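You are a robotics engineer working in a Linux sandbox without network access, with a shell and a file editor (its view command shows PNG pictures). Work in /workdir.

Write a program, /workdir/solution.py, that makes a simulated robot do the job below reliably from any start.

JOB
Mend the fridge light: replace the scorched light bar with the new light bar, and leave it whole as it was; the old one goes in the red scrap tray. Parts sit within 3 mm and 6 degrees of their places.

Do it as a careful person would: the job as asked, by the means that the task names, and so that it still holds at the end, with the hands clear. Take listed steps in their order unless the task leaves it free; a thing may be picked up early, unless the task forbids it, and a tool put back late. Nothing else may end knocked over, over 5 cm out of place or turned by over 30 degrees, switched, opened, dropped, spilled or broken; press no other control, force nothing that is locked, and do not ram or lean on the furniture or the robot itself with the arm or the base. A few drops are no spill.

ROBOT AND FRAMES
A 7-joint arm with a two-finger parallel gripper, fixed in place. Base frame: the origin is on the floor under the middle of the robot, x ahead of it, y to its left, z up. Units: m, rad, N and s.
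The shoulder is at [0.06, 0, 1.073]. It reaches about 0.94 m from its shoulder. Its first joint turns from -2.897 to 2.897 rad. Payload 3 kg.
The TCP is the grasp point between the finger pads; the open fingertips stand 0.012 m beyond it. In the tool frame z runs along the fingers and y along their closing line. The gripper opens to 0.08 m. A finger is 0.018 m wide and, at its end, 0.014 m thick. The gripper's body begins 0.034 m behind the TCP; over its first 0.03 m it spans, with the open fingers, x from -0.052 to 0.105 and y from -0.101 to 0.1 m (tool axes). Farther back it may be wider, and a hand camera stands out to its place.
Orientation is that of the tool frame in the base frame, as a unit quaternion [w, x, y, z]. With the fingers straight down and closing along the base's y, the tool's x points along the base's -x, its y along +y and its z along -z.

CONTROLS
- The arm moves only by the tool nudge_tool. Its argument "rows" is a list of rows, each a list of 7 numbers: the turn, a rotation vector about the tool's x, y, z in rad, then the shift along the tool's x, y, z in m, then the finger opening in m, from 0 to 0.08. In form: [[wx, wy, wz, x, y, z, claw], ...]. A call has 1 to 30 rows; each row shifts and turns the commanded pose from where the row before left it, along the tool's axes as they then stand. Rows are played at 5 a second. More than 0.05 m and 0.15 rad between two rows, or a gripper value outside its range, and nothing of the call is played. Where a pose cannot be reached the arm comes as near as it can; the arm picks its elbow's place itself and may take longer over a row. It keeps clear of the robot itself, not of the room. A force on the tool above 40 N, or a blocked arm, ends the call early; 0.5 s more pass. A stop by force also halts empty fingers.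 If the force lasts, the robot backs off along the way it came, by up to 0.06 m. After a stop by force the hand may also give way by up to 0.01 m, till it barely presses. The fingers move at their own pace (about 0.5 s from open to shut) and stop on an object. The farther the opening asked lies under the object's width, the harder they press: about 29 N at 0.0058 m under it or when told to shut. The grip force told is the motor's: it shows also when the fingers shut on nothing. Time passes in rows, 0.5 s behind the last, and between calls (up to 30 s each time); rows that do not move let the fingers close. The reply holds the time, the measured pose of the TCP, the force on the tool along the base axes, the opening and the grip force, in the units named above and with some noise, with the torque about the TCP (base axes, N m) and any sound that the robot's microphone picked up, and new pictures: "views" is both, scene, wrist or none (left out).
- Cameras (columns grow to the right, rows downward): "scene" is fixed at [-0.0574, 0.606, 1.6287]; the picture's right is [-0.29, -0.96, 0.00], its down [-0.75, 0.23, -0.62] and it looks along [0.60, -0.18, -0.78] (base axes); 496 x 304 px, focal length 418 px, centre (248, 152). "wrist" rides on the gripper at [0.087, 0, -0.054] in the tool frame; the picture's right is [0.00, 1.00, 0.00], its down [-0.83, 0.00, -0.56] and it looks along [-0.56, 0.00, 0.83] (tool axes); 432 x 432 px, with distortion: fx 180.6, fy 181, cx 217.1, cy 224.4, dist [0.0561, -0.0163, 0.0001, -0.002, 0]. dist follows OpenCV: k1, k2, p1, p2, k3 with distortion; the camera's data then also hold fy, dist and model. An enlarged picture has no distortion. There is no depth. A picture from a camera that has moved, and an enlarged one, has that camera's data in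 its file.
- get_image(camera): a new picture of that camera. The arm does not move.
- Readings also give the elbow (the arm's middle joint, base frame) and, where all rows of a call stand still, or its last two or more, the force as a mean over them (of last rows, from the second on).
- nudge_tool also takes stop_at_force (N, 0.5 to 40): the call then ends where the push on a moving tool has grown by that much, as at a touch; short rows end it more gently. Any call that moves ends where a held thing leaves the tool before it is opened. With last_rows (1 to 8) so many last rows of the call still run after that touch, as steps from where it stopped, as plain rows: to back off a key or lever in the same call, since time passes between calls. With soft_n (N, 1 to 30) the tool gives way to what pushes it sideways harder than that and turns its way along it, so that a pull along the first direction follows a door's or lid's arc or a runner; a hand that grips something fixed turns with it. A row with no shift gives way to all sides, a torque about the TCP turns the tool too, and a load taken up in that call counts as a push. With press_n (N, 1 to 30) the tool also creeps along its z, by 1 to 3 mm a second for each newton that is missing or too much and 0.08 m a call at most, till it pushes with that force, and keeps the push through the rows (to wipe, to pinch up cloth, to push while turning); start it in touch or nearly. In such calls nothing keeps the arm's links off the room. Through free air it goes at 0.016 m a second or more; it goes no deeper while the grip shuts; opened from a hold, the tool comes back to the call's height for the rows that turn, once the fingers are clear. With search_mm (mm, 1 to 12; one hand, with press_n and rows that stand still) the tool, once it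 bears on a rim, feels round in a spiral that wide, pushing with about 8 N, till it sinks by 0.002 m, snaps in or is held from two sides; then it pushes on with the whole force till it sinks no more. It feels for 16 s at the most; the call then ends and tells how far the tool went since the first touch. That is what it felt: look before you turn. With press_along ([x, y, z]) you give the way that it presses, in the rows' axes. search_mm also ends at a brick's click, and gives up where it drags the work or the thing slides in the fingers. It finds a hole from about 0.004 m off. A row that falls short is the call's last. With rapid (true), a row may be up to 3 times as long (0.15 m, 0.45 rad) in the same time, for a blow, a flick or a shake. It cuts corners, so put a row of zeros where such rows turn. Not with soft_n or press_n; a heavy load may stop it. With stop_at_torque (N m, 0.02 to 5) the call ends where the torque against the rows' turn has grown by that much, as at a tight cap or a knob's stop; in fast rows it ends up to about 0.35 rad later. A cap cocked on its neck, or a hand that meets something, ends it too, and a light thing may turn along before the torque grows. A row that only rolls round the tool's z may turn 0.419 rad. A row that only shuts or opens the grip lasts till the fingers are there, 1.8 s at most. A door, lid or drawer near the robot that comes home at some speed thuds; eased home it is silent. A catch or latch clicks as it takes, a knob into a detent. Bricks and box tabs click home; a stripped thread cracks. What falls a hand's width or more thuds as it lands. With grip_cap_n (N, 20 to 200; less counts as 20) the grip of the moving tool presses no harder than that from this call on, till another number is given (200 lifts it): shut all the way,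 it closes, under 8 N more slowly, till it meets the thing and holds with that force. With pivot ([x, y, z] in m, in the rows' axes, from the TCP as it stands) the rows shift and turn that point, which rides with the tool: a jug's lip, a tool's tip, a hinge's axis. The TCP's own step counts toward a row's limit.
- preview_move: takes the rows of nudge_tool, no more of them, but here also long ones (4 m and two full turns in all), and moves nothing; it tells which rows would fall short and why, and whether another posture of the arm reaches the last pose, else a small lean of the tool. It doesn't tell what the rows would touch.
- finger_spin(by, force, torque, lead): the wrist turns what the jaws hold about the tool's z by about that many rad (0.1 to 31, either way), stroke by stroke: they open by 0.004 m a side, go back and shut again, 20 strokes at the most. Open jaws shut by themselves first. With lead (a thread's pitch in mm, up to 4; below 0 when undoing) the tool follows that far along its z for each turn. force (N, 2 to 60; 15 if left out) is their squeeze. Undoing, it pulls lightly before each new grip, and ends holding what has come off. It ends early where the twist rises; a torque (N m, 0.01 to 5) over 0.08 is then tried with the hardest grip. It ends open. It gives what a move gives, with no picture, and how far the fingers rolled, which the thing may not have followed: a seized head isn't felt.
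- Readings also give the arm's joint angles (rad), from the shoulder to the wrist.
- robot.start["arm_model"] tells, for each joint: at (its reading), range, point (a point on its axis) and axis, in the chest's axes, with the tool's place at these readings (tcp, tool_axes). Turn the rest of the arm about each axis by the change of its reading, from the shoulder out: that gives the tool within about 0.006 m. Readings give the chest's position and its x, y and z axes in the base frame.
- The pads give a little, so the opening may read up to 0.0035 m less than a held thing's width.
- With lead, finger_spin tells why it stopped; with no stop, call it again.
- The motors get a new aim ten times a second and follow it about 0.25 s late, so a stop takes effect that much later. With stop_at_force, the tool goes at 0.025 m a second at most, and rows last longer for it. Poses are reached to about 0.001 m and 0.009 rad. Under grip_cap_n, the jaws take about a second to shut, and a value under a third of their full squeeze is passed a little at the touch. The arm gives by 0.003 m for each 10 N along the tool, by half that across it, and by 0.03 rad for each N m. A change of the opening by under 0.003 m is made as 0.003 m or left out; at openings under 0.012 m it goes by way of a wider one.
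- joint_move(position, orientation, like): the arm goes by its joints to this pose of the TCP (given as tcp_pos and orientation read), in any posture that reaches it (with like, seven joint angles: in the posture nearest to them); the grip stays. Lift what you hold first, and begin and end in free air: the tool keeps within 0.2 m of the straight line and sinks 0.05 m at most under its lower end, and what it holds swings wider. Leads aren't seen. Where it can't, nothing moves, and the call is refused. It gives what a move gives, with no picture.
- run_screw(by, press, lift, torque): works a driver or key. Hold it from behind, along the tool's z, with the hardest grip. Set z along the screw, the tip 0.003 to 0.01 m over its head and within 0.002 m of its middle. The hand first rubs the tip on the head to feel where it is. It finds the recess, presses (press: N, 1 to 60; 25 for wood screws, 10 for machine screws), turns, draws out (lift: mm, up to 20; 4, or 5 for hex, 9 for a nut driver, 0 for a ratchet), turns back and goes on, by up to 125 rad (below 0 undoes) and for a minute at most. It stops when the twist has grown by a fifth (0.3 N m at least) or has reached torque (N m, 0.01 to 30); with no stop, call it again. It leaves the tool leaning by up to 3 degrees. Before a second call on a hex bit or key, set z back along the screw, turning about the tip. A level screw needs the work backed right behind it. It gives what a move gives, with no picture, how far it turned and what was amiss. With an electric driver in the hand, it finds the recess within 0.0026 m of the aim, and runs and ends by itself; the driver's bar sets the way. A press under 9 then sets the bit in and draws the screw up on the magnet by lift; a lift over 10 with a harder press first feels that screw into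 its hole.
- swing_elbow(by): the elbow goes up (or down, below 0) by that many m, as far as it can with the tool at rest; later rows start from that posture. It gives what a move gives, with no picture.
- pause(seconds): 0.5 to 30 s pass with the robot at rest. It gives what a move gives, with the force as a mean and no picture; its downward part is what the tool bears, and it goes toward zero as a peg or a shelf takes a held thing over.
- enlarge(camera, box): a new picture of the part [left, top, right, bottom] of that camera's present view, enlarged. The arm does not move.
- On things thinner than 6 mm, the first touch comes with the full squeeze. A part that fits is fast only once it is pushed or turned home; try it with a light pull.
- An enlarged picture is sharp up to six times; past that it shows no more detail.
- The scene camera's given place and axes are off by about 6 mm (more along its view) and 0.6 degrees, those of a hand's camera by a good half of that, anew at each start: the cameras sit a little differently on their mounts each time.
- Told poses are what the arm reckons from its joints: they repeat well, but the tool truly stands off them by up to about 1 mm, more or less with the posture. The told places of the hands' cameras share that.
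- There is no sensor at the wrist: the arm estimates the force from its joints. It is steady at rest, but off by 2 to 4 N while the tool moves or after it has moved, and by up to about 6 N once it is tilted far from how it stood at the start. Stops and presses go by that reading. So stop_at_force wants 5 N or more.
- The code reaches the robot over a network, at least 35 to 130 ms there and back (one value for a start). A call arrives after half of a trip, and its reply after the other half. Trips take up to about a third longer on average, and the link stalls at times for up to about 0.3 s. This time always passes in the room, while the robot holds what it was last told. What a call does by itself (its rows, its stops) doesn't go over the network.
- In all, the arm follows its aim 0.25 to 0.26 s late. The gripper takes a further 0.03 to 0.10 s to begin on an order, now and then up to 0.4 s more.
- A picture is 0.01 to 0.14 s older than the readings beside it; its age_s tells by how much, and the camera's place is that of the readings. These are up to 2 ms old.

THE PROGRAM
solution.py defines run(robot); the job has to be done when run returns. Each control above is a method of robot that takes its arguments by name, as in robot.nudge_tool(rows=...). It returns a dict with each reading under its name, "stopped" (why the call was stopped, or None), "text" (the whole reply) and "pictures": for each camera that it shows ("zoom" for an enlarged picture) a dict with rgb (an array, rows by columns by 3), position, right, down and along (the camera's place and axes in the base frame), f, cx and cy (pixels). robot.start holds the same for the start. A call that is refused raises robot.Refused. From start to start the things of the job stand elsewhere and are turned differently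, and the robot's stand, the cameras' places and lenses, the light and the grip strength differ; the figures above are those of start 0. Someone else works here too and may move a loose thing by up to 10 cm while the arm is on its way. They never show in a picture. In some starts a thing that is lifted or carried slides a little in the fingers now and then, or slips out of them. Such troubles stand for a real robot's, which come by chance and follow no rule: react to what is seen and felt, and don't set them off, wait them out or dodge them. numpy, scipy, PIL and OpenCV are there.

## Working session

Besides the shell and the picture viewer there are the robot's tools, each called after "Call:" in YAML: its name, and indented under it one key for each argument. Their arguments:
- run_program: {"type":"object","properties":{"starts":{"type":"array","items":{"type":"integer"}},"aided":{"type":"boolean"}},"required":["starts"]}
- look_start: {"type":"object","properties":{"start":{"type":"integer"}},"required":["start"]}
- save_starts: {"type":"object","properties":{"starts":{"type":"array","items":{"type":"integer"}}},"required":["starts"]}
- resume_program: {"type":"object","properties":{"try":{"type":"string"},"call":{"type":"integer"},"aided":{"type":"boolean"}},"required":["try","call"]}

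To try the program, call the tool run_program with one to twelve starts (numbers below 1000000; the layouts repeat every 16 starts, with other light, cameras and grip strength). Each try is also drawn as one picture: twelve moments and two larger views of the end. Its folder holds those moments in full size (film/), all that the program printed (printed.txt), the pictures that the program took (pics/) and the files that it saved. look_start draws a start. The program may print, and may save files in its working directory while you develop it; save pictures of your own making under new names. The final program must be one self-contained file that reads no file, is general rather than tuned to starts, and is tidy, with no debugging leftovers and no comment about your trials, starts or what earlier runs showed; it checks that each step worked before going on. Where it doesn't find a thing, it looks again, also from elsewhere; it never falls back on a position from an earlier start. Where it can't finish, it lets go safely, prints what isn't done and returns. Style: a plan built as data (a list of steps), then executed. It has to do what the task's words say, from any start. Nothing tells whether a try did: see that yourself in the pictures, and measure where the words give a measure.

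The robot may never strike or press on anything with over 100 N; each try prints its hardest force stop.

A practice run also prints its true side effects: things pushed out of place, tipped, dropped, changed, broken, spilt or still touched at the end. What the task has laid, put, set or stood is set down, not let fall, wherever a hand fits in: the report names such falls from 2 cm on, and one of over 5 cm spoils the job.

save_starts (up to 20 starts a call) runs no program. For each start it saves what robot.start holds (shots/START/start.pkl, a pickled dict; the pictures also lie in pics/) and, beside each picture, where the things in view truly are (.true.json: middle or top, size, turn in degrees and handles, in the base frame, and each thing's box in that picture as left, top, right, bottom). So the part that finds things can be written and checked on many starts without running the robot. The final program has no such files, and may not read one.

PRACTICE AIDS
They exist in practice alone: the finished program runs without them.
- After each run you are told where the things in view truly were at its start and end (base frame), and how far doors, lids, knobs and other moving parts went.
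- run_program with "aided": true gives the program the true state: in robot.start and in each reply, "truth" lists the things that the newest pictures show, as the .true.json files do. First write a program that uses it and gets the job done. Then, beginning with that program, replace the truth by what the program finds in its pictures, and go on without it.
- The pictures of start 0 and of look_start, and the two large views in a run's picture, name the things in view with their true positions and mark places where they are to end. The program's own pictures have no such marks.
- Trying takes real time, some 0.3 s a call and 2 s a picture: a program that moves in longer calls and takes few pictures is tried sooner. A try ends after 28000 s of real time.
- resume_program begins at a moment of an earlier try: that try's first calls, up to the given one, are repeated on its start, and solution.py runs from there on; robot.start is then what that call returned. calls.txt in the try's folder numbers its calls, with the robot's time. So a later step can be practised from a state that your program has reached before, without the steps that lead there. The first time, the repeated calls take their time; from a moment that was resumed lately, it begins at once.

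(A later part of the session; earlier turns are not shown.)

```bash
cd /workdir && cat dev/src/c_vision.py
```

```text
# ---------------------------------------------------------------- seeing

def camera_pose(picture):
    axes = np.array([picture[axis] for axis in ("right", "down", "along")]).T
    return pose(picture["position"], Rotation.from_matrix(axes).as_rotvec())


def hues_of(rgb):
    r, g, b = np.moveaxis(rgb + 4.0, -1, 0)
    return (b - r) / (b + r), (2 * g - r - b) / (2 * g + r + b)


def white_balance(rgb):
    """Channel gains that give the bench, the picture's one large blue area, its own hue."""
    smooth = cv2.blur(rgb.astype(np.float32), (5, 5))
    blueness = hues_of(smooth)[0]
    bench = np.median(smooth[abs(blueness - np.percentile(blueness, 92)) < 0.05], axis=0)
    gains = np.array([1 - HUES["bench"][0], 1, 1 + HUES["bench"][0]]) / (bench + 4)
    return (gains * (160 + 4)).astype(np.float32)


class View:
    """A picture without distortion, its camera's pose, and the solids that hide parts of it."""

    def __init__(self, picture, gains, correction=np.eye(4)):
        self.rgb = picture["rgb"].astype(np.float32) * gains
        self.size = np.array(self.rgb.shape[1::-1])
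        self.focal = picture["f"]
        self.centre = np.array([picture["cx"], picture["cy"]]) - 0.5
        self.camera = camera_pose(picture) @ correction
        self.tool = None
        self.hand = []
        smooth = cv2.GaussianBlur(self.rgb, (0, 0), 0.8)
        self.channels = np.dstack([smooth, abs(smooth[..., 0] - smooth[..., 2])])

    def pixels(self, points):
        """Where points given in the camera's frame show."""
        return self.focal * points[..., :2] / np.maximum(points[..., 2:], 1e-3) + self.centre

    def screens(self, solids):
        """The faces, in the camera's frame, of the hand and of these solids."""
        return [faces(moved(inv(self.camera), solid)) for solid in [*self.hand, *solids]]


class Chart:
    """A view laid out flat, as seen from straight above, on the level through a middle point."""

    def __init__(self, view, middle, half, cell=0.0025):
        self.origin, self.cell = np.array(middle) - (half, half, 0), cell
        x, y = np.meshgrid(*[np.arange(0, 2 * half, cell)] * 2)
        points = moved(inv(view.camera), self.origin + np.dstack([x, y, 0 * x]))
        at = view.pixels(points).astype(np.float32)
        shown = np.ones(view.rgb.shape[:2], np.uint8)
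        for solid in view.hand:
            outline = view.pixels(moved(inv(view.camera), solid)).clip(-9999, 9999)
            cv2.fillConvexPoly(shown, cv2.convexHull(outline.astype(np.int32)), 0)
        shown = cv2.erode(shown, np.ones((5, 5), np.uint8))
        self.seen = cv2.remap(shown, at, None, cv2.INTER_NEAREST) > 0
        self.hues = hues_of(cv2.remap(view.channels[..., :3], at, None, cv2.INTER_LINEAR))

    def likeness(self, hue, unseen=0.4):
        blueness, greenness, spread = HUES[hue.split()[-1]]
        alike = np.exp(-(np.hypot(self.hues[0] - blueness, self.hues[1] - greenness) / spread) ** 2)
        alike = 1 - alike if hue.startswith("not") else alike
        return np.where(self.seen, alike, unseen).astype(np.float32)

    def room(self):
        """Each cell's distance from anything that is not bare bench, and from the bench's edge."""
        bare = (self.likeness("bench", unseen=0) > 0.3).astype(np.uint8)
        whole = cv2.morphologyEx(bare | ~self.seen, cv2.MORPH_CLOSE, np.ones((75, 75), np.uint8))
        return [cv2.distanceTransform(area, cv2.DIST_L2, 3) * self.cell for area in (bare, whole)]

    def cells(self, points):
        """Rows and columns of these points, kept within the chart."""
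        index = np.round((points - self.origin)[..., :2] / self.cell).astype(int)
        index = index.clip(0, len(self.seen) - 1)
        return index[..., 1], index[..., 0]

    def matches(self, sketch, turns, count=4):
        """The (score, x, y, heading) of the places that look most like the sketch."""
        maps = {hue: self.likeness(hue) for hue, _ in sketch}
        half = int(max(norm(outline[:, :2], axis=1).max() for _, outline in sketch) / self.cell) + 1
        peaks = []
        for turn in turns:
            layers = np.full((2 * half + 1,) * 2, -1, np.int32)
            for k, (_, outline) in enumerate(sketch):
                corners = moved(pose(turn=(0, 0, turn)), outline)[:, :2] / self.cell + half
                cv2.fillConvexPoly(layers, np.round(corners * 16).astype(np.int32), k, shift=4)
            score = 1.0
            for k, (hue, _) in enumerate(sketch):
                kernel = (layers == k).astype(np.float32)
                share = cv2.filter2D(maps[hue], -1, kernel / kernel.sum(),
                                     borderType=cv2.BORDER_CONSTANT).clip(0)
                score = score * (np.sqrt(share) if k else share ** 2)
            for _ in range(count):
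                _, best, _, cell = cv2.minMaxLoc(score)
                peaks.append((best, *(self.origin[:2] + self.cell * np.array(cell)), turn))
                cv2.circle(score, cell, half * 2 // 3, 0, -1)
        found = []
        for score, x, y, turn in sorted(peaks, reverse=True):
            if all(np.hypot(x - u, y - v) > 0.6 * half * self.cell or abs(np.sin(turn - other)) > 0.5
                   for _, u, v, other in found):
                found.append((score, x, y, turn))
        return found[:count]


def ray_hits(planes, points, margin):
    """Whether the lines of sight through the points meet a solid, and whether before them."""
    along, gap = points @ planes[:, :3].T, margin - planes[:, 3]
    depth = gap / np.where(abs(along) < 1e-12, 1e-12, along)
    near = np.where(along < 0, depth, 0).max(1)
    meets = near < np.where(along >= 0, depth, np.inf).min(1)
    return meets, meets & (near < 1)


def edge_samples(view, shape, corners, screens):
    """Points on a shape's visible edges: corner indices, place between them, normal and tint."""
    pixels = view.pixels(corners)
    hulls = [faces(corners[index]) for index, _ in shape.solids]
    loops = [(index[ConvexHull(pixels[index], qhull_options="QJ").vertices], tint, k)
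             for k, (index, tint) in enumerate(shape.solids) if tint]
    for index, tint in shape.marks:
        x, y = pixels[index].T
        if x @ np.roll(y, -1) < y @ np.roll(x, -1):
            loops.append((index[::-1], tint, None))
    found = [np.zeros((0, 9))]
    for first, tint, own in loops:
        second = np.roll(first, -1)
        length = norm(pixels[second] - pixels[first], axis=1)
        count = np.clip(length // 6, length > 1.5, 80).astype(int)
        t = np.concatenate([(np.arange(n) + 0.5) / max(n, 1) for n in count])
        i, j = np.repeat(first, count), np.repeat(second, count)
        t = t * corners[i, 2] / (t * corners[i, 2] + (1 - t) * corners[j, 2])
        points = corners[i] + t[:, None] * (corners[j] - corners[i])
        side = pixels[j] - pixels[i]
        normal = side[:, ::-1] * (1, -1) / norm(side, axis=1, keepdims=True)
        at = view.pixels(points)
        keep = ((at > 3) & (at < view.size - 4)).all(1) & (points[:, 2] > 0.01)
        nearby = [(planes, -0.0003) for k, planes in enumerate(hulls) if k != own]
        for planes, margin in nearby + [(planes, 0.001) for planes in screens]:
            if tint is PALE and own is not None:  # a pale outline shows only against the bench
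                keep &= ~ray_hits(planes, points, 0.0007)[0]
            else:
                keep &= ~ray_hits(planes, points, margin)[1]
        found.append(np.c_[i, j, t, normal, np.tile(tint, (len(t), 1))][keep])
    found = np.vstack(found)
    return *found[:, :2].T.astype(int), found[:, 2:3], found[:, 3:5], found[:, 5:]


def nearest_edges(view, at, normal, tint, reach):
    """How far along each normal the picture has an edge of that tint, and whether it has one."""
    offsets = np.arange(-np.ceil(reach) - 2, np.ceil(reach) + 2.1, 0.5)
    profile = 0
    for aside in (-2, 0, 2):
        line = (at + aside * normal[:, ::-1] * (-1, 1))[:, None] + offsets[:, None] * normal[:, None]
        profile = profile + cv2.remap(view.channels, line.astype(np.float32), None,
                                      cv2.INTER_LINEAR, borderMode=cv2.BORDER_REPLICATE) / 3
    step = profile[:, :-4] - profile[:, 4:]
    gain = np.where(tint.any(1)[:, None], np.einsum("nsc,nc->ns", step, tint),
                    norm(step[..., :3], axis=2) / 2)
    before, here, after, offsets = gain[:, :-2], gain[:, 1:-1], gain[:, 2:], offsets[3:-3]
    peaks = np.where((here >= before) & (here > after), here, 0)
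    k = (peaks * np.exp(-0.7 * (offsets / reach) ** 2)).argmax(1)
    pick = np.arange(len(k)), k
    bend = np.minimum(before[pick] - 2 * here[pick] + after[pick], -1e-6)
    between = np.clip((before[pick] - after[pick]) / bend, -1, 1) / 4
    return offsets[k] + between, peaks[pick] > 7


def fit_edges(sights, shape, slack, reach):
    """Parameters that lay a shape's edges on those of some pictures, and their support.

    A sight is a view, its screens, and the shape's pose in its camera for given parameters.
    Slack is how far each parameter may stray from zero, reach how far off an edge may be.
    Support is the share of the edges that agree, lessened if some parameter is not borne out.
    """
    slack = np.array(slack, float)
    x = np.zeros(len(slack))
    while True:
        columns = []
        for view, screens, place in sights:
            corners = moved(place(x), shape.corners)
            i, j, t, normal, tint = edge_samples(view, shape, corners, screens)
            if len(i) < 12:
                return x, 0.0
            points = shape.corners[i] + t * (shape.corners[j] - shape.corners[i])
            at = view.pixels(moved(place(x), points))
            slope = [((view.pixels(moved(place(x + 1e-6 * e), points)) - at) * normal).sum(1) / 1e-6
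                     for e in np.eye(len(x))]
            scale = view.focal / np.median(corners[i, 2])
            window = max(2.0, reach * scale)
            columns.append((np.array(slope).T, *nearest_edges(view, at, normal, tint, window),
                            np.full(len(i), window), np.full(len(i), max(1.3, 0.0004 * scale))))
        slope, offset, found, window, near = map(np.concatenate, zip(*columns))
        change = np.zeros(len(x))
        for softness in (0.6, 0.4, 0.25, 0.25):
            miss = (offset - slope @ change) / (softness * window)
            weight = found / (1 + miss ** 2) ** 2 / np.maximum(1, window / 3) ** 2
            change = np.linalg.solve(slope.T @ (slope * weight[:, None]) + np.diag(slack ** -2),
                                     slope.T @ (weight * offset) - x / slack ** 2)
        x = x + change
        if reach < 0.0006:
            agree, say = found & (abs(offset - slope @ change) < near), slope ** 2 + 1e-9
            return x, np.sqrt(agree.mean() * (agree @ say / say.sum(0)).min())
        reach *= 0.65


def fit_pose(views, kind, guesses, slack, reach, hidden_by=()):
    """The pose near one of the guesses at which a thing shows best in the views, and how well."""
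    screens, fits = [view.screens(hidden_by) for view in views], []
    if kind.round:
        slack = (*slack[:5], 1e-5)
    for guess in guesses:
        sights = [(view, planes, lambda x, start=inv(view.camera) @ guess: start @ pose(x[:3], x[3:]))
                  for view, planes in zip(views, screens)]
        x, support = fit_edges(sights, kind.shape, slack, reach)
        fits.append((guess @ pose(x[:3], x[3:]), support))
        if support > 0.95:
            break
    return max(fits, key=lambda fit: fit[1])


def tell_ends(view, kind, T):
    """A clip's kind and pose, put right by the dark bore that tells its foot from its head."""
    lying = kind is LYING_CLIP
    middle = inv(view.camera) @ T @ pose((0, 0, kind.size[2] / 2), (0, lying * np.pi / 2, 0))
    facing = -shift_of(middle) @ middle[:3, 2] / norm(shift_of(middle))
    if abs(facing) < 0.3:
        return kind, T
    rings = [ring(radius, np.sign(facing) * CLIP.size[2] / 2) for radius in (0.0015, 0.0053)]
    at = view.pixels(moved(middle, rings)).astype(np.float32)
    bore, rim = np.median(cv2.remap(view.rgb[..., 1], at, None, cv2.INTER_LINEAR), axis=1)
    foot = bore < 0.75 * rim
    if lying:
        return kind, T @ pose(turn=(0, 0, np.pi * (foot == (facing > 0))))
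    return UPTURNED_CLIP if foot else CLIP, T


def edge_nearness(view, blur):
    """For each of eight directions, how near each pixel is to an edge that runs that way."""
    dx, dy = (cv2.Sobel(view.channels[..., :3], -1, *order) / 8 for order in ((1, 0), (0, 1)))
    steepest = np.hypot(dx, dy).argmax(2)[..., None]
    dx, dy = (np.take_along_axis(d, steepest, 2)[..., 0] for d in (dx, dy))
    maps = []
    for angle in np.arange(8) * np.pi / 8:
        aligned = np.sin(np.arctan2(dy, dx) - angle) ** 16 * np.tanh(np.hypot(dx, dy) / 4)
        widened = cv2.dilate(aligned.astype(np.float32), np.ones((blur, blur), np.uint8))
        maps.append(np.pad(cv2.GaussianBlur(widened, (0, 0), blur / 2)[1:-1, 1:-1], 1))
    return np.array(maps)


def scour(views, kind, middle):
    """Guesses at where a long part lies round a pose, face up but maybe leaning on something."""
    loops = [rect(*kind.size), *[kind.shape.corners[index] for index, _ in kind.shape.marks]]
    dashes = np.array([(a + t * (b - a), a + (t + 0.01) * (b - a))
                       for loop in loops if len(loop) == 4 for a, b in zip(loop, np.roll(loop, -1, 0))
                       for t in span(0.15, 0.85, 0.2 if norm(b - a) > 0.06 else 0.7)])

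    def scores(tries, maps):
        turns = Rotation.from_rotvec(tries[:, 3:]).as_matrix()
        points = dashes.reshape(-1, 3) @ turns.transpose(0, 2, 1) + tries[:, None, :3]
        total = 0
        for view, nearness in zip(views, maps):
            at = view.pixels(moved(inv(view.camera) @ middle, points))
            along = at[:, 1::2] - at[:, ::2]
            way = np.round(np.arctan2(along[..., 1], along[..., 0]) * 8 / np.pi).astype(int) % 8
            at = np.round(at[:, ::2]).clip(0, view.size - 1).astype(int)
            total = total + nearness[way, at[..., 1], at[..., 0]].mean(1)
        return total

    noise = np.random.default_rng(0).standard_normal
    tries = noise((300000, 6)) * (0.07, 0.03, 0.022, 0.12, 0.2, 0.2)
    maps = [edge_nearness(view, 7) for view in views]
    score = np.concatenate([scores(batch, maps) for batch in np.split(tries, 60)])
    for blur, kept in ((5, 1500), (3, 500)):
        maps = [edge_nearness(view, blur) for view in views]
        tries = tries[np.argsort(-score)[:kept]]
        score = scores(tries, maps)
        for _ in range(40):
            others = tries + noise(tries.shape) * (1, 0.5, 0.7, 25, 12, 8) * blur * 0.0006
            other = scores(others, maps)
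            tries[other > score], score = others[other > score], np.maximum(score, other)
    guesses = []
    for x in tries[np.argsort(-score)]:
        if all(abs((x - known) / (1, 1, 1, 50, 20, 20)).max() > 0.004 for known in guesses):
            guesses.append(x)
    return [middle @ pose(x[:3], x[3:]) for x in guesses[:25]]


class Eye:
    """The camera on the hand."""

    def __init__(self, robot, arm):
        self.robot, self.arm = robot, arm
        self.lens = robot.start["pictures"]["wrist"]
        self.mount = inv(arm.at) @ camera_pose(self.lens)
        self.correction = np.eye(4)
        self.gains = None

    def shoot(self, points=None):
        """A new view, enlarged round the points if any are given."""
        size = len(self.lens["rgb"])
        box = [0, 0, size, size]
        if points is not None:
            local = moved(inv(self.arm.at @ self.mount @ self.correction), points)
            at = self.lens["f"] * local[:, :2] / np.maximum(local[:, 2:], 0.01)
            at = (at + (self.lens["cx"], self.lens["cy"])).clip(0, size)
            half = int(np.clip(np.ptp(at, axis=0).max() / 2 + 10, size / 12, size / 2))
            x, y = ((at.min(0) + at.max(0)) / 2).clip(half, size - half).astype(int).tolist()
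            box = [x - half, y - half, x + half, y + half]
        picture = self.robot.enlarge(camera="wrist", box=box)["pictures"]["zoom"]
        if self.gains is None:
            self.gains = white_balance(picture["rgb"])
        view = View(picture, self.gains, self.correction)
        view.tool = camera_pose(picture) @ inv(self.mount)
        palm = block(0.026, 0.2, -0.06, -0.034)
        view.hand = [moved(view.tool, solid) for solid in (*fingers(self.arm.width), palm)]
        return view
```

```bash
cd /workdir && cat dev/src/d_arm.py && sed -n 1,300p dev/src/e_job.py
```

```text
# ---------------------------------------------------------------- moving

class Arm:
    """Turns paths of tool poses into rows, and knows roughly what the arm can reach."""

    GRIP_FORCE = 40
    GIVE = 0.00015  # m for each N across the tool
    WRIST_DEPTH, WRIST_OFFSET, FULL_STRETCH = 0.207, 0.088, 0.719

    def __init__(self, robot):
        self.robot, self.reading = robot, robot.start
        self.aim, self.claw = self.at, WIDE_OPEN
        self.snapped = False  # set when a push fit is heard going home
        model = robot.start["arm_model"]
        self.shoulder = np.add(robot.start["chest position"], model["point"][0])
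        self.roll_range = model["range"][-1]

    @property
    def at(self):
        w, x, y, z = self.reading["orientation"]
        return pose(self.reading["tcp_pos"], Rotation.from_quat([x, y, z, w]).as_rotvec())

    @property
    def width(self):
        return self.reading["width"]

    def polar(self, point):
        """A point's distance from the arm's axis, and its bearing."""
        x, y = (point - self.shoulder)[:2]
        return np.hypot(x, y), np.arctan2(y, x)

    def posture(self, T):
        """How far the arm stretches for a tool pose, and the angle of its last joint there."""
        wrist = shift_of(T) - self.WRIST_DEPTH * T[:3, 2] - self.shoulder
        x, y, z = wrist @ T[:3, :3]
        low = np.mean(self.roll_range) - np.pi
        roll = (np.arctan2(y, -x) - low) % (2 * np.pi) + low
        return np.hypot(np.hypot(x, y) - self.WRIST_OFFSET, z), roll

    def reaches(self, T, spare=0.0):
        stretch, roll = self.posture(T)
        low, high = self.roll_range
        return (stretch < self.FULL_STRETCH - spare and low + 0.1 < roll < high - 0.1
                and self.polar(shift_of(T))[0] > 0.33)

    def waypoints(self, path, step=0.04):
        """Poses a row apart along a path, turning the way that keeps the wrist off its stop."""
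        def split(T):
            heading = heading_of(T)
            wanted = self.polar(shift_of(T))[1] + np.pi - self.posture(T)[1]
            heading += 2 * np.pi * np.round((wanted - heading) / (2 * np.pi))
            return heading, pose(turn=turn_of(pose(turn=(0, 0, -heading)) @ T))

        poses = []
        for start, end in zip([self.aim, *path], path):
            (heading, lean), (end_heading, end_lean) = split(start), split(end)
            shift, swing = shift_of(end) - shift_of(start), end_heading - heading
            tilt = turn_of(inv(lean) @ end_lean)
            rows = int(np.ceil(max(norm(shift) / step, (abs(swing) + norm(tilt)) / 0.13, 1)))
            poses += poses[-1:]
            poses += [pose(shift_of(start) + t * shift, (0, 0, heading + t * swing))
                      @ lean @ pose(turn=t * tilt) for t in np.arange(1, rows + 1) / rows]
        return poses

    def play(self, poses, **options):
        """Send poses as rows and keep track of the commanded pose; False if the arm stopped."""
        for first in range(0, len(poses), 30):
            batch = [self.aim, *poses[first:first + 30]]
            steps = [inv(a) @ b for a, b in zip(batch, batch[1:])]
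            rows = [[*turn_of(step).tolist(), *shift_of(step).tolist(), float(self.claw)]
                    for step in steps]
            self.reading = self.robot.nudge_tool(rows=rows, grip_cap_n=self.GRIP_FORCE, **options)
            self.snapped |= "snap" in self.reading.get("heard", "")
            if self.reading["stopped"]:
                nearest = min(batch, key=lambda T: norm(shift_of(T - self.at)))
                self.aim = raised(nearest, self.at[2, 3] - nearest[2, 3])
                return False
            self.aim = batch[-1]
            if "out of reach" in self.reading["text"]:
                self.aim = self.at
        return True

    def follow(self, *path, step=0.04, **options):
        return self.play(self.waypoints(path, step), **options)

    def feel_towards(self, T, step=0.002):
        """Move slowly to a pose; True if something is touched on the way."""
        return not self.follow(T, step=step, stop_at_force=6)

    def set_fingers(self, opening, rows=2):
        self.claw = opening
        if not self.play([self.aim] * rows):
            self.play([self.aim] * rows)

    def glide(self, *path, step=0.04):
        """Follow a path through free air, and there learn how far the commanded pose has drifted."""
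        if not self.follow(*path, step=step):
            raise Setback("the arm was stopped on its way")
        drift = inv(self.aim) @ self.at
        shift, turn = shift_of(drift), turn_of(drift)
        self.aim = self.aim @ pose(shift * (1 if norm(shift) > 0.0015 else 0.35),
                                   turn * (1 if norm(turn) > 0.012 else 0.2))

    def press(self):
        """Push along the fingers till it snaps, yielding to the side load if need be."""
        aside = np.zeros(3)
        for force in (27, 30, 30):
            self.play([pose(aside) @ self.aim] * 6, press_n=force)
            if self.snapped:
                break
            aside = np.multiply(self.reading["force"], (self.GIVE, self.GIVE, 0))
        self.aim = raised(self.aim, self.at[2, 3] - self.aim[2, 3])

    def rub_towards(self, T):
        """Bear down lightly while moving across to over a pose."""
        self.follow(T, step=0.005, press_n=8)
        self.aim = raised(self.aim, self.at[2, 3] - self.aim[2, 3])

    def feel_for_hole(self):
        """Bear down lightly and spiral round until what is held sinks in."""
        self.play([self.aim] * 2, press_n=8, search_mm=3)
        self.aim = pose(shift_of(self.at) - shift_of(self.aim)) @ self.aim

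# ---------------------------------------------------------------- the job

@dataclass(eq=False)
class Thing:
    name: str
    kind: Kind
    seat: np.ndarray = None  # where it belongs, in the jig's frame
    pose: np.ndarray = None  # where it was last seen or left
    lost: bool = False       # known not to be there any more
    upset: bool = False      # it may have toppled, or be leaning on something

    def solids(self):
        return [moved(self.pose, solid) for solid in self.kind.bulk]


# How far a fit may stray from its guess: along and about a thing's x, y and z.
LYING = (0.02, 0.02, 0.0005, 0.002, 0.002, 0.2)
FIXED = (0.001, 0.001, 0.00001, 0.00001, 0.00001, 0.005)
SEATED = (0.002, 0.001, 0.00002, 0.0002, 0.0002, 0.01)
GRIPPED = (0.003, 0.00002, 0.003, 0.0002, 0.05, 0.0002)
ASKEW = (0.005, 0.001, 0.005, 0.05, 0.1, 0.05)
LEANING = (0.005, 0.005, 0.003, 0.1, 0.1, 0.1)


class Job:
    """Keeps track of where everything is, and carries out the plan's steps."""

    USUAL_BENCH_HEIGHT = 0.74  # a first guess only: the jig is then measured and touched
    HOVER = 0.052              # how far over a grasp or a resting place the hand stops to look
    OVER_PINS = 0.078          # the height over the bench at which a part is clear of the jig
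    ATTEMPTS = 10
    NUDGES = [(0, 0), (0, 0), (0.001, 0), (-0.001, 0), (0, 0.001), (0, -0.001)]

    def __init__(self, robot):
        self.robot = robot
        self.arm = Arm(robot)
        self.eye = Eye(robot, self.arm)
        self.jig, self.tray = Thing("jig", COVERED_JIG), Thing("scrap tray", TRAY)
        self.leaflet = Thing("leaflet", LEAFLET)
        self.parts = {name: Thing(name, kind, pose(at)) for name, (kind, at) in SEATS.items()}
        self.bench = self.USUAL_BENCH_HEIGHT
        self.chart = None   # the bench from above
        self.held = None    # the part in the hand
        self.grip = None    # its pose in the tool's frame
        self.sure = False   # whether that pose has been borne out by a picture
        self.off_centre = 0.0  # how far to one side the camera shows a part between the fingers
        self.met = {}       # where the hand first met each of the light's parts
        self.blocked = []   # resting places that turned out not to be free

    # ---- room to move

    def others(self, *but):
        things = [self.jig, self.tray, self.leaflet, *self.parts.values()]
        return [t for t in things if not (t.pose is None or t.lost or t in (self.held, *but))]

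    def gap(self, points, things):
        """The least distance from the points to these things; below zero inside one."""
        gaps = [1.0]
        for thing in things:
            local = moved(inv(thing.pose), points)
            gaps += [(local @ planes[:, :3].T + planes[:, 3]).max(1).min()
                     for planes in thing.kind.bounds]
        return min(gaps)

    def clearance(self, poses, opening, loaded=False):
        """The least room that the hand, with what it holds if loaded, has at these poses."""
        load = [moved(self.grip, self.held.kind.skin)] if loaded and self.held else []
        bulky, points = np.vstack([HAND_BODY, *load]), np.vstack([hand_points(opening), *load])
        return min(min(moved(T, bulky)[:, 2].min() for T in poses) - self.bench,
                   self.gap(np.vstack([moved(T, points) for T in poses]), self.others()))

    def usable(self, T, opening, margin, spare=0.0):
        """Whether the hand can come straight down to this pose."""
        way = [raised(T, height) for height in (0, self.HOVER / 2, self.HOVER)]
        return (all(self.arm.reaches(at, spare) for at in way)
                and self.clearance(way, opening) > margin)

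    def travel(self, goal, opening=None):
        """Go up, across and down to a pose, by the lowest way that is clear."""
        arm, start = self.arm, self.arm.aim
        arm.claw = arm.claw if opening is None else opening
        width = max(arm.width, arm.claw)
        margin = min(0.014, self.clearance([start, goal], width, loaded=True) - 0.001)
        low, high = sorted((start[2, 3], goal[2, 3]))
        tops = [*np.arange(high, low - 0.001, -0.03), *np.arange(high + 0.015, high + 0.3, 0.015)]
        for top, pull in itertools.product(tops, (0, 0.15, 0.3)):
            path = [raised(T, top - T[2, 3]) for T in (start, goal)]
            if pull:
                across = arm.waypoints(path)
                middle = across[len(across) // 2 + 1]
                inward = (arm.shoulder - shift_of(middle)) * (pull, pull, 0)
                path.insert(1, pose(inward) @ middle)
            path = [T for T, last in zip([*path, goal], [start, *path])
                    if not np.allclose(T, last, atol=0.002)] or [goal]
            way = arm.waypoints(path, step=0.015)
            if (all(arm.posture(T)[0] < arm.FULL_STRETCH + 0.004 for T in way)
                    and self.clearance(way, width, loaded=True) > margin):
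                return arm.glide(*path, goal, step=0.02 if self.held else 0.04)
        raise Setback("there is no clear way for the hand")

    # ---- finding things

    def stations(self, target):
        """Poses from which to look over the bench round a point, the best first."""
        distance, bearing = self.arm.polar(target)
        for inward, swing, height in ((0.1, 0, 0.36), (0, 0.25, 0.3), (0, -0.25, 0.3),
                                      (0.2, 0, 0.33), (0.1, 0.7, 0.38), (0.1, -0.7, 0.38)):
            radius, angle = np.clip(distance - inward, 0.42, 0.7), bearing + swing
            x, y = self.arm.shoulder[:2] + radius * np.array([np.cos(angle), np.sin(angle)])
            upright = pose((x, y, self.bench + height), (0, 0, angle + np.pi))
            yield upright @ pose(turn=(0, 0.22, 0)) @ DOWN

    def screens(self, thing):
        """The solids that may hide parts of a thing."""
        solids = [solid for other in self.others(thing) for solid in other.solids()]
        if self.held and self.held is not thing:
            solids.append(moved(self.arm.at @ self.grip, self.held.kind.box))
        return solids

    def measure(self, thing, views, guesses, slack, reach, enough=0.5):
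        """Update a thing's pose if it shows near a guess and, if in doubt, which way up it is."""
        in_doubt = thing.upset and thing.kind in thing.kind.postures and slack is not SEATED
        clip, best = thing.kind in CLIP.postures, enough
        for kind in thing.kind.postures if in_doubt else [thing.kind]:
            starts = [guess @ pose(turn=(0, 0, 2 * np.pi * k / kind.headings))
                      for guess in guesses for k in range(kind.headings)]
            found, support = fit_pose(views, kind, starts, slack, reach, self.screens(thing))
            if support > best:
                kind, found = tell_ends(views[-1], kind, found) if clip and in_doubt else (kind, found)
                thing.kind, thing.pose, thing.lost, best = kind, found, False, support + 0.02
            if best > (0.99 if clip else 0.62):
                break
        return best > enough

    def search(self, thing, view, target):
        """Take a close look at each place where a view's colours suggest that a thing may be."""
        kind = thing.kind
        level = kind.sketch[0][1][0, 2]
        chart = Chart(view, (*target[:2], self.bench + level), 0.55)
        turns = [0] if kind is CLIP else np.arange(0, np.pi, 0.1)
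        for score, x, y, heading in chart.matches(kind.sketch, turns, 6 if kind is CLIP else 4):
            middle = np.array([x, y, self.bench + level])
            slack = (0.02, 0.02, 0.01, 0.002, 0.002, 0.2) if thing is self.jig else LYING
            if kind is CLIP:  # it lies on the first thing that the line of sight meets
                sight = np.linspace(shift_of(view.camera), middle, 150)
                solid = [t for t in self.others(thing) if t.kind not in CLIP.postures]
                middle = next((p for p in sight if self.gap([p - (0, 0, level)], solid) < 0), middle)
                slack = LEANING if middle[2] > sight[-1, 2] else LYING
            guess = pose(middle - (0, 0, level), (0, 0, heading))
            taken = [t for t in self.others(thing) if norm(shift_of(t.pose - guess)) < 0.012]
            if score > 0.04 and not taken and self.gap([middle], self.others(thing, self.jig)) > 0:
                closer = self.eye.shoot(moved(guess, np.vstack(kind.bulk)))
                if self.measure(thing, [closer], [guess], slack, 0.012):
                    return True
        return False

    def rummage(self, part, views):
        """Look for a long part that may have fallen onto something, round where it was lost."""
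        middle = levelled(part.pose)
        middle[2, 3] = self.bench + 0.035
        views.append(self.eye.shoot(moved(middle, block(0.36, 0.16, -0.035, 0.05))))
        if len(views) < 2:
            return False
        guesses = [self.jig.pose @ part.seat, *scour(views[-2:], part.kind, middle)]
        return self.measure(part, views[-2:], guesses, LEANING, 0.004, enough=0.55)

    def spot_leaflet(self, view):
        """Find the leaflet, which faces the robot from behind the work, so as to keep off it."""
        middle = moved(view.tool, (-0.1, 0, 0.4))
        chart = Chart(view, (*middle[:2], self.bench), 0.6, cell=0.005)
        turns = self.arm.polar(middle)[1] - np.pi / 2 + np.arange(-1.2, 1.2, 0.05)
        (score, x, y, heading), = chart.matches(LEAFLET.sketch, turns, 1)
        if score > (0.5 if self.leaflet.pose is None else 0.72):
            guess = pose((x, y, self.bench), (0, 0, heading))
            self.leaflet.pose = fit_pose([view], LEAFLET, [guess], LYING, 0.02)[0]

    def hunt(self, things, target):
        """Look for things from one station after another till they are found."""
        views = []
        for station in self.stations(target):
            self.travel(station, None if self.held else WIDE_OPEN)
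            view = self.eye.shoot()
            self.spot_leaflet(view)
            if self.chart is None and self.jig not in things:
                self.chart = Chart(view, (*target[:2], self.bench), 0.55)
            things = [thing for thing in things if not (
                self.search(thing, view, target)
                or thing.upset and thing.kind is not CLIP and self.rummage(thing, views))]
            if not things:
                return
        raise Stuck("could not find the " + " and the ".join(thing.name for thing in things))

    def workplace(self):
        """The middle of the bench's part within reach, as the scene camera shows it."""
        picture = self.robot.start["pictures"]["scene"]
        view = View(picture, white_balance(picture["rgb"]))
        chart = Chart(view, (*self.arm.shoulder[:2], self.bench), 0.8, cell=0.01)
        rows, columns = np.nonzero(chart.likeness("bench", unseen=0) > 0.5)
        points = chart.origin + chart.cell * np.c_[columns, rows, 0 * rows]
        points = points[norm((points - self.arm.shoulder)[:, :2], axis=1) < 0.8]
        return points.mean(0) if len(points) else shift_of(self.arm.at)

    def over_jig(self, turn=0.0, back=0.0):
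        return self.jig.pose @ pose((0, 0, 0.125), (0, 0, turn)) @ pose((-back, 0, 0)) @ DOWN

    def place_jig(self, found):
        """Take this for the jig's pose, with the light as it is at the start."""
        found = levelled(found)
        middle = np.mean(self.arm.roll_range)
        self.jig.pose = min(found, found @ pose(turn=(0, 0, np.pi)),
                            key=lambda T: abs(self.arm.posture(T @ DOWN)[1] - middle))
        self.bench = found[2, 3]
        for part in self.parts.values():
            if part.kind is not NEW_BAR:
                part.pose = self.jig.pose @ part.seat

    def calibrate(self):
        """Fix the camera's mounting and the jig's pose by three views and a touch on the cover."""
        arm, outline = self.arm, moved(self.jig.pose, COVERED_JIG.shape.corners)
        views = [self.eye.shoot(outline)]
        for turns in ((-1.5, -1.1, -0.7), (1.5, 1.1, 0.7), (0,)):
            poses = [self.over_jig(turn, back * bool(turn)) for back in (0.04, 0) for turn in turns]
            poses = [T for T in poses if arm.reaches(T) and self.clearance([T], WIDE_OPEN) > 0.01]
            if poses:
                self.travel(poses[0], WIDE_OPEN)
                views.append(self.eye.shoot(outline))
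        if not poses:
            raise Stuck("the light is out of reach")
        cover = self.parts["cover"]
        top = cover.seat[2, 3] + COVER.size[2] + FINGERTIP
        arm.claw = 0.02
        touched = (arm.feel_towards(self.jig.pose @ pose((0, 0, top + 0.008)) @ DOWN, step=0.005)
                   or arm.feel_towards(self.jig.pose @ pose((0, 0, top - 0.015)) @ DOWN))
        jig = raised(self.jig.pose, arm.at[2, 3] - top - self.bench)
        arm.claw = WIDE_OPEN
        arm.follow(self.over_jig())
        if not touched:
            raise Stuck("the cover is not where it shows")

        def sight(view):
            return view, view.screens([]), lambda x: (
                inv(view.camera @ pose(x[:3], x[3:6])) @ jig @ pose((*x[6:8], 0), (0, 0, x[8])))
        sights, slack = list(map(sight, views)), [0.003] * 3 + [0.005] * 3 + [0.01, 0.01, 0.03]
        x, support = max((fit_edges(sights, COVERED_JIG.shape, slack, reach)
                          for reach in (0.012, 0.02, 0.03)), key=lambda fit: fit[1])
        if support < 0.5:
            raise Stuck("the jig does not show clearly")
        self.eye.correction = pose(x[:3], x[3:6])
        self.jig.kind = JIG
        self.place_jig(jig @ pose((*x[6:8], 0), (0, 0, x[8])))

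    def survey(self):
        self.hunt([self.jig], self.workplace())
        self.place_jig(self.jig.pose)
        self.calibrate()
        middle = moved(self.jig.pose, (0.1, -0.02, 0))
        self.hunt([self.tray, self.parts["new bar"]], middle)

    def seated(self, thing):
        """Whether a thing is in its seat, or on the way there down its pins."""
        if thing.seat is None:
            return False
        off = inv(self.jig.pose @ thing.seat) @ thing.pose
        return (norm(off[:2, 3]) < 0.003 and abs(off[2, 3]) < 0.003 and not thing.kind.righted
                and norm(turn_of(off)[:2 if thing.kind.round else 3]) < 0.04)

    def flat(self, thing):
        """Whether a thing lies flat on the bench or in the tray."""
        return thing.pose[2, 3] < self.bench + 0.007 and thing.pose[2, 2] > np.cos(0.04)

    def glance(self, thing):
        """Look for a thing where it should be, from where the hand is."""
        if self.seated(thing):
            view = self.eye.shoot(np.vstack([moved(self.jig.pose, JIG.bulk[0]), *thing.solids()]))
            self.measure(self.jig, [view], [self.jig.pose], FIXED, 0.001)
            slack, reach = SEATED, 0.002
        else:
            view = self.eye.shoot(moved(thing.pose, thing.kind.box))
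            slack, reach = LYING if self.flat(thing) else LEANING, 0.006
        thing.lost = not self.measure(thing, [view], [thing.pose], slack, reach)
        return not thing.lost

    def find(self, thing):
        """Bring the hand over a thing and measure it there; hunt for it if it has gone."""
        for _ in range(3):
            if thing.lost:
                thing.kind, thing.upset = thing.kind.postures[0], thing is not self.tray
                self.hunt([thing], shift_of(thing.pose))
            if thing is self.tray:
                self.travel(raised(self.tray_spot() @ inv(self.grip), 0.07))
            elif self.seated(thing):
                self.travel(self.over_jig(), WIDE_OPEN)
            else:
                grasp, opening = self.grasp_for(thing)
                self.travel(raised(grasp, self.HOVER), opening)
            if self.glance(thing):
                return
        raise Setback(f"the {thing.name} does not show clearly")
```

```bash
cd /workdir && sed -n 301,640p dev/src/e_job.py
```

```text
    def lies(self, part, goal):
        """Whether a part, as last measured, is where this goal wants it."""
        if goal == "seat":
            return self.seated(part)
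        corners = moved(inv(self.tray.pose), moved(part.pose, part.kind.box))
        in_tray = (abs(corners) < (0.09, 0.055, 0.03)).all()
        return in_tray if goal == "tray" else self.flat(part) and not part.kind.righted

    # ---- choosing grasps and resting places

    def grasp_for(self, part):
        """The plainest reachable and free tool pose to take a part with, and the opening.

        A toppled part is taken at a slant, so that the hand can then turn it far the other way.
        """
        kind = part.kind
        if self.seated(part):
            at = pose(shift_of(part.pose), (0, 0, heading_of(self.jig.pose)))
            return raised(at, kind.grip_z) @ DOWN, kind.opening
        turns = np.arange(12) * np.pi / 6 if kind.round else [0, np.pi]
        if kind.righted and not kind.righted.righted:  # it has to be turned the one way
            turns = [0, np.pi / 2] if kind is LYING_CLIP else [0]
        sides = sorted(itertools.product(turns, (0, np.pi) if kind.righted else [0]), key=lambda side: (
            -np.cos(heading_of(part.pose) + sum(side) - heading_of(self.jig.pose))))
        most = max(0.004, (kind.size[0] / 2 - 0.016) * (not kind.righted))
        options = grid(span(-most, most, max(most / 4, 0.004)), np.linspace(-0.8, 0.8, 17),
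                       (0, 0.12, -0.12), (0, 0.17, -0.17, 0.33, -0.33) if most > 0.01 else [0],
                       (0, -0.008, 0.012), (0, 0.003, 0.0055), range(len(sides)))
        best = (0, SLANT * bool(kind.righted), 0, 0, 0, 0, 0)
        costs = (abs(options - best) / (min(0.03, most / 2), 0.12, 0.06, 0.12, 0.02, 0.002, 50)).sum(1)
        if kind is LYING_CLIP:  # taken by its ends it can only be shifted
            costs += 20 * np.array(sides)[options[:, -1].astype(int), 0]
        for margin in (0.005, 0.002, 0):
            for along, pitch, roll, skew, wider, higher, side in options[costs.argsort()]:
                opening, (turn, flip) = min(kind.opening + wider, WIDE_OPEN), sides[int(side)]
                grasp = (part.pose @ pose(turn=(0, 0, turn))
                         @ pose((kind.grip_x + along, 0, kind.grip_z + higher), (0, 0, skew))
                         @ pose(turn=(roll, 0, 0)) @ tool_over(pitch, flip))
                lowest = moved(grasp, np.vstack(fingers(opening)))[:, 2].min() - self.bench
                grasp = raised(grasp, max(0, 0.0015 - lowest))
                if self.usable(grasp, opening, margin, spare=0.004):
                    return grasp, opening
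        raise Crowded(f"the {part.name} cannot be reached")

    def resting(self):
        """The held part's pose over a level spot, turned as far towards upright as the hand can."""
        kind, hand, wanted = self.held.kind, inv(self.grip), np.eye(4)
        if kind.righted:  # on the first of two turns either end may go up: the one that is held
            way = np.sign(moved(hand, (0, 0, -0.05))[0]) if kind.righted.righted else 1
            wanted = pose(turn=(0, -way * np.pi / 2, 0))
        fingers_way = (wanted @ hand)[:3, 2]
        axis, slant = np.cross(fingers_way, (0, 0, -1)), np.arccos(np.clip(-fingers_way[2], -1, 1))
        underside = np.vstack([kind.shape.corners if kind.righted else kind.box,
                               moved(hand, np.vstack(fingers(kind.opening)))])
        for angle in span(0, slant, 0.03):
            lean = pose(turn=angle * axis / max(norm(axis), 1e-9)) @ wanted
            middle, lowest = moved(lean, kind.box).mean(0), moved(lean, underside)[:, 2].min()
            lean = pose((*-middle[:2], -lowest)) @ lean
            if moved(lean @ hand, HAND_BODY)[:, 2].min() > 0.005:
                break
        return lean

    def settled(self, kind, T):
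        """The pose in which a part ends up on the bench if it is let go at this one."""
        x, y, _ = (T @ kind.lie @ inv((kind.righted or kind).lie))[:3, 0]
        return pose((*moved(T, kind.box).mean(0)[:2], self.bench), (0, 0, np.arctan2(y, x)))

    def free_spot(self):
        """Bare bench for the held part: near the jig, far from the edge, out of later steps' way."""
        kind, lean = self.held.kind, self.resting()
        after = kind.righted or kind
        room, inland = self.chart.room()
        needed = [moved(self.tray.pose @ pose((0, 0, 0.02)) @ tool_over(0, flip), hand_points(0.04))
                  for flip in (0, np.pi)]
        bar = self.parts["new bar"]
        if bar in self.others() and not self.seated(bar):
            with suppress(Crowded):
                grasp, opening = self.grasp_for(bar)
                needed.append(moved(grasp, hand_points(opening)))
        offsets = grid(np.arange(-0.45, 0.6, 0.0125), np.arange(-0.35, 0.35, 0.0125), [0])
        shelter = np.minimum(inland[self.chart.cells(moved(self.jig.pose, offsets))], 0.22)
        offsets = offsets[(norm(offsets, axis=1) - 1.8 * shelter).argsort()]
        for margin, border in ((0.009, 0.04), (0.009, 0.025), (0.004, 0.015)):
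            for offset in offsets:
                spot = self.jig.pose @ pose(offset)
                skin = moved(spot, after.skin)
                if not (room[self.chart.cells(skin)].min() > border
                        and all(norm(shift_of(spot - bad)) > 0.06 for bad in self.blocked)
                        and self.usable(raised(spot, after.grip_z) @ DOWN, after.opening, margin, 0.02)
                        and self.gap(skin, self.others()) > min(border, 0.03)
                        and self.gap(np.vstack(needed), [Thing("", after, pose=spot)]) > 0.004):
                    continue
                for turned in (spot @ lean, spot @ pose(turn=(0, 0, np.pi)) @ lean):
                    hold = self.settled(kind, turned) @ pose((after.grip_x, 0, after.grip_z + 0.003))
                    if self.usable(turned @ inv(self.grip), kind.opening, 0.003, 0.01) and (
                            not after.righted or any(
                                self.usable(hold @ tool_over(SLANT, flip), after.opening, 0.002, 0.02)
                                for flip in (0, np.pi))):
                        return turned
        raise Stuck(f"there is no room to lay the {self.held.name} down")

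    def tray_spot(self):
        """The most level pose on the tray's floor at which the hand can let the held bar go."""
        kind = self.held.kind
        options = grid((0, 0.012, -0.012), (0, 0.009, -0.009), (0, 0.15, -0.15),
                       np.linspace(-0.32, 0.32, 9), np.linspace(-0.32, 0.32, 9))
        costs = abs(options) @ (1 / 0.03, 1 / 0.02, 1 / 0.3, 1 / 0.08, 1 / 0.04)
        for x, y, skew, roll, pitch in options[costs.argsort()]:
            lean = pose(turn=(0, 0, skew)) @ pose(turn=(roll, 0, 0)) @ pose(turn=(0, pitch, 0))
            lowest = moved(lean, kind.box)[:, 2].min()
            spots = [self.tray.pose @ pose((x, y, TRAY_FLOOR[2] - lowest), (0, 0, turn)) @ lean
                     for turn in (0, np.pi)]
            for spot in sorted(spots, key=lambda T: -T[:3, 0] @ self.jig.pose[:3, 0]):
                if (self.usable(spot @ inv(self.grip), kind.opening - 0.004, 0.004, 0.006)
                        and self.gap(moved(spot, kind.skin), self.others()) > 0.003):
                    return spot
        raise Stuck("the scrap tray cannot be reached")

    # ---- handling parts

    def check_grip(self):
        """Notice by the fingers' opening when the part is not, or no longer, between them."""
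        part = self.held
        if abs(self.arm.width + 0.001 - part.kind.size[1]) > 0.0035:
            last, seat = self.arm.at @ self.grip, self.jig.pose @ part.seat
            part.lost, part.upset = norm((last - seat)[:2, 3]) > 0.01, True
            part.pose, self.held = last if part.lost else seat, None
            self.arm.set_fingers(part.kind.opening)
            raise Setback(f"the {part.name} is not in the hand")

    def inspect_grip(self):
        """Measure how the held part sits between the fingers, in which it may have slid."""
        self.check_grip()
        part, kind = self.held, self.held.kind
        view = self.eye.shoot(moved(self.arm.at @ self.grip, kind.box))
        expected, screens = view.tool @ self.grip, self.screens(part)
        slack = GRIPPED if self.off_centre else (GRIPPED[0], 0.0005, *GRIPPED[2:])
        near = [expected @ pose((x, 0, z)) for x, z in
                ((0, 0), (0.0012, 0), (-0.0012, 0), (0, 0.0012), (0, -0.0012))]
        found, support = fit_pose([view], kind, near, slack, 0.002, screens)
        if support < 0.75:
            far = [expected @ pose((x, 0, z), (0, pitch, 0)) for x, z, pitch in
                   grid((0, 0.005, -0.005, 0.01, -0.01), (0, -0.005), (0, 0.12, -0.12))]
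            other, better = fit_pose([view], kind, far, ASKEW, 0.004, screens)
            if better > support + 0.12:
                found, support = other, better
        self.sure = support > 0.55
        if self.sure:
            self.grip = inv(view.tool) @ found
            self.off_centre = self.off_centre or self.grip[1, 3]

    def pick(self, part):
        arm, kind = self.arm, part.kind
        grasp, opening = self.grasp_for(part)
        seated = self.seated(part)
        self.travel(raised(grasp, 0.03 if seated else self.HOVER), opening)
        if arm.feel_towards(grasp, step=0.005):
            blocked = arm.at[2, 3] - grasp[2, 3] > 0.003
            arm.follow(raised(arm.aim, self.HOVER if blocked else 0.001))
            if blocked:
                raise Setback(f"something is in the way of the {part.name}")
        arm.set_fingers(0.0, rows=5)
        grip = inv(arm.at) @ part.pose
        pitch, turn = np.arctan2(grip[0, 2], -grip[2, 2]), 0.0
        if kind.righted and not kind.round:
            turn = np.round(np.arctan2(-grip[1, 0], -grip[1, 1]) / (np.pi / 2)) * np.pi / 2
        self.grip = (pose((grip[0, 3], self.off_centre, grip[2, 3]), (0, -pitch, 0))
                     @ DOWN @ pose(turn=(0, 0, turn)))
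        self.held, self.sure = part, kind.round or abs(grip[1, 1]) > 0.997
        top = raised(grasp, self.OVER_PINS - part.seat[2, 3] if seated else self.HOVER)
        try:
            self.check_grip()
            if seated:
                self.met.setdefault(part.name, shift_of(arm.at @ self.grip))
                arm.follow(raised(grasp, 0.016), step=0.003)
        finally:
            arm.glide(top, step=0.015)
        self.check_grip()

    def let_go(self, opening, then):
        part = self.held
        part.pose, part.upset, self.held = self.arm.at @ self.grip, bool(part.kind.righted), None
        self.arm.set_fingers(opening)
        self.arm.glide(raised(self.arm.aim, 0.04), step=0.02)
        self.arm.glide(then)

    def lay(self, spot, opening):
        """Lower the held part to a resting place until it is felt to bear, and let go."""
        arm, part = self.arm, self.held
        self.travel(raised(spot @ inv(self.grip), self.HOVER))
        if not part.kind.righted:
            self.inspect_grip()
        goal = spot @ inv(self.grip)
        if not arm.feel_towards(raised(goal, 0.005), step=0.005):
            arm.feel_towards(raised(goal, -0.008))
        self.check_grip()
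        if arm.at[2, 3] - goal[2, 3] > 0.005:
            self.blocked.append(spot)
            arm.follow(raised(goal, self.HOVER))
            raise Setback(f"something lies where the {part.name} was to go")
        self.let_go(opening, raised(goal, self.HOVER))
        part.pose, part.kind = self.settled(part.kind, part.pose), part.kind.righted or part.kind
        part.pose = raised(part.pose, TRAY_FLOOR[2] * self.lies(part, "tray"))

    def drag(self, part):
        """Draw a part that the fingers cannot get round to where they can, under their tips."""
        arm, kind, others = self.arm, part.kind, self.others(part)
        skin, inland = moved(part.pose, kind.skin), self.chart.room()[1]
        least = min(self.gap(skin, others), 0.003) - 0.001
        tops = [pose(moved(part.pose, (0, 0, kind.size[2])) + (0, 0, FINGERTIP + 0.005),
                     (0, 0, heading_of(part.pose) + k * np.pi / 2)) @ DOWN for k in range(4)]
        hands = [moved(levelled(part.pose) @ pose((x, 0, kind.grip_z)) @ DOWN,
                       hand_points(kind.opening)) for x in np.array([-0.35, 0, 0.35]) * kind.size[0]]
        ways = []
        for shift in grid(span(-0.09, 0.09, 0.015), span(-0.09, 0.09, 0.015), [0]):
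            top = next((T for T in tops if shift.any() and self.usable(T, 0, 0.002)
                        and self.usable(pose(shift) @ T, 0, 0.002)), None)
            if (top is not None and inland[self.chart.cells(skin + shift)].min() > 0.03
                    and all(self.gap(skin + t * shift, others) > least for t in span(0, 1, 0.2))):
                room = max(self.gap(hand + shift, others) for hand in hands)
                ways.append((min(room, 0.012) - 0.08 * norm(shift), top, shift))
        if not ways:
            raise Stuck(f"the {part.name} cannot be reached")
        _, top, shift = max(ways, key=lambda way: way[0])
        self.travel(raised(top, 0.02), 0.0)
        if arm.feel_towards(top, step=0.005) or arm.feel_towards(raised(top, -0.015)):
            arm.rub_towards(pose(shift) @ arm.aim)
        part.pose, part.lost = pose(shift) @ part.pose, True
        arm.glide(raised(arm.aim, self.HOVER), step=0.02)

    def seat_for_hand(self, part):
        """A part's seat, brought into line with where the hand met the two clips on their pins."""
        first, second = moved(inv(self.jig.pose), [self.met["first clip"], self.met["second clip"]])
        aside, skew = (first + second)[1] / 2, (first - second)[1] / (PINS[0] - PINS[1])
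        return self.jig.pose @ pose((0, aside, 0), (0, 0, skew)) @ part.seat

    def fit(self, nudge):
        """Lower the held part into its seat, push it home if it is a push fit, and let go."""
        arm, part = self.arm, self.held
        seat = self.seat_for_hand(part)
        above = raised(seat, self.OVER_PINS - part.seat[2, 3])
        self.travel(above @ inv(self.grip))
        self.inspect_grip()
        if not self.plainly_held():
            raise Setback(f"the {part.name} sits badly in the hand")
        goal = seat @ pose((*nudge, 0)) @ inv(self.grip)
        entry = 0.003 if part.kind in (COVER, DIFFUSER) else PIN_TOP - part.seat[2, 3]

        def height():
            self.check_grip()
            return arm.at[2, 3] - goal[2, 3]

        arm.snapped = False
        if not (arm.feel_towards(raised(goal, entry + 0.004), step=0.005)
                or arm.feel_towards(raised(goal, 0.004), step=0.004)):
            arm.feel_towards(raised(goal, -0.006))
        bears = 0.0045 if part.kind.snaps else 0.0015
        if bears < height() < entry + 0.003:
            arm.feel_for_hole()
        if part.kind.snaps and height() < bears:
            arm.press()
        if not (arm.snapped if part.kind.snaps else height() < bears):
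            arm.glide(raised(arm.aim, 0.02), above @ inv(self.grip), step=0.01)
            raise Setback(f"the {part.name} does not go into its seat")
        self.let_go(part.kind.opening, self.over_jig())
        part.pose = self.jig.pose @ part.seat

    def plainly_held(self):
        """Whether the grip is good enough to fit the part with."""
        kind = self.held.kind
        x, _, z = shift_of(inv(self.grip))
        return (self.sure and not kind.righted and abs(x) < 0.003 + 0.13 * kind.size[0]
                and -0.0015 < z - kind.grip_z < 0.005
                and (abs(turn_of(self.grip @ DOWN)) < (0.02, 0.11, 0.02)).all())

    def move(self, name, goal):
        """Bring a part to the bench, the tray or its seat, and see that it lies there."""
        part, trouble = self.parts[name], "it does not lie right"
        nudges = itertools.cycle(self.NUDGES)
        for _ in range(self.ATTEMPTS):
            try:
                if isinstance(trouble, Crowded):
                    trouble = "it lies out of reach"
                    self.drag(part)
                if self.held:
                    self.check_grip()
                else:
                    self.find(part)
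                    if goal == "bench" and self.lies(part, goal):
                        return
                    self.pick(part)
                if goal == "seat" and self.plainly_held():
                    self.fit(next(nudges))
                elif goal == "tray":
                    self.find(self.tray)
                    self.lay(self.tray_spot(), part.kind.opening - 0.004)
                else:
                    self.lay(self.free_spot(), part.kind.opening)
                if self.glance(part) and self.lies(part, goal):
                    return
            except Setback as setback:
                trouble = setback
        raise Stuck(f"gave up on the {name}: {trouble}")

    def withdraw(self):
        """Leave the hand empty and well above the bench."""
        arm = self.arm
        for _ in range(3):
            with suppress(Setback, Stuck):
                if self.held:
                    self.check_grip()
                    self.lay(self.free_spot(), self.held.kind.opening)
        with suppress(Setback):
            if self.held:
                start = arm.aim
                arm.feel_towards(raised(start, self.bench - start[2, 3]), step=0.005)
                self.let_go(self.held.kind.opening, start)
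        with suppress(Setback):
            if self.jig.pose is not None:
                self.travel(next(self.stations(shift_of(self.jig.pose))), WIDE_OPEN)


def run(robot):
    job = Job(robot)
    for number, (_, action, *arguments) in enumerate(PLAN):
        try:
            getattr(job, action)(*arguments)
        except (Setback, Stuck, robot.Refused) as trouble:
            print(f"Stopped: {trouble}.")
            print("Not done: " + "; ".join(step[0] for step in PLAN[number:]) + ".")
            break
    job.withdraw()
```

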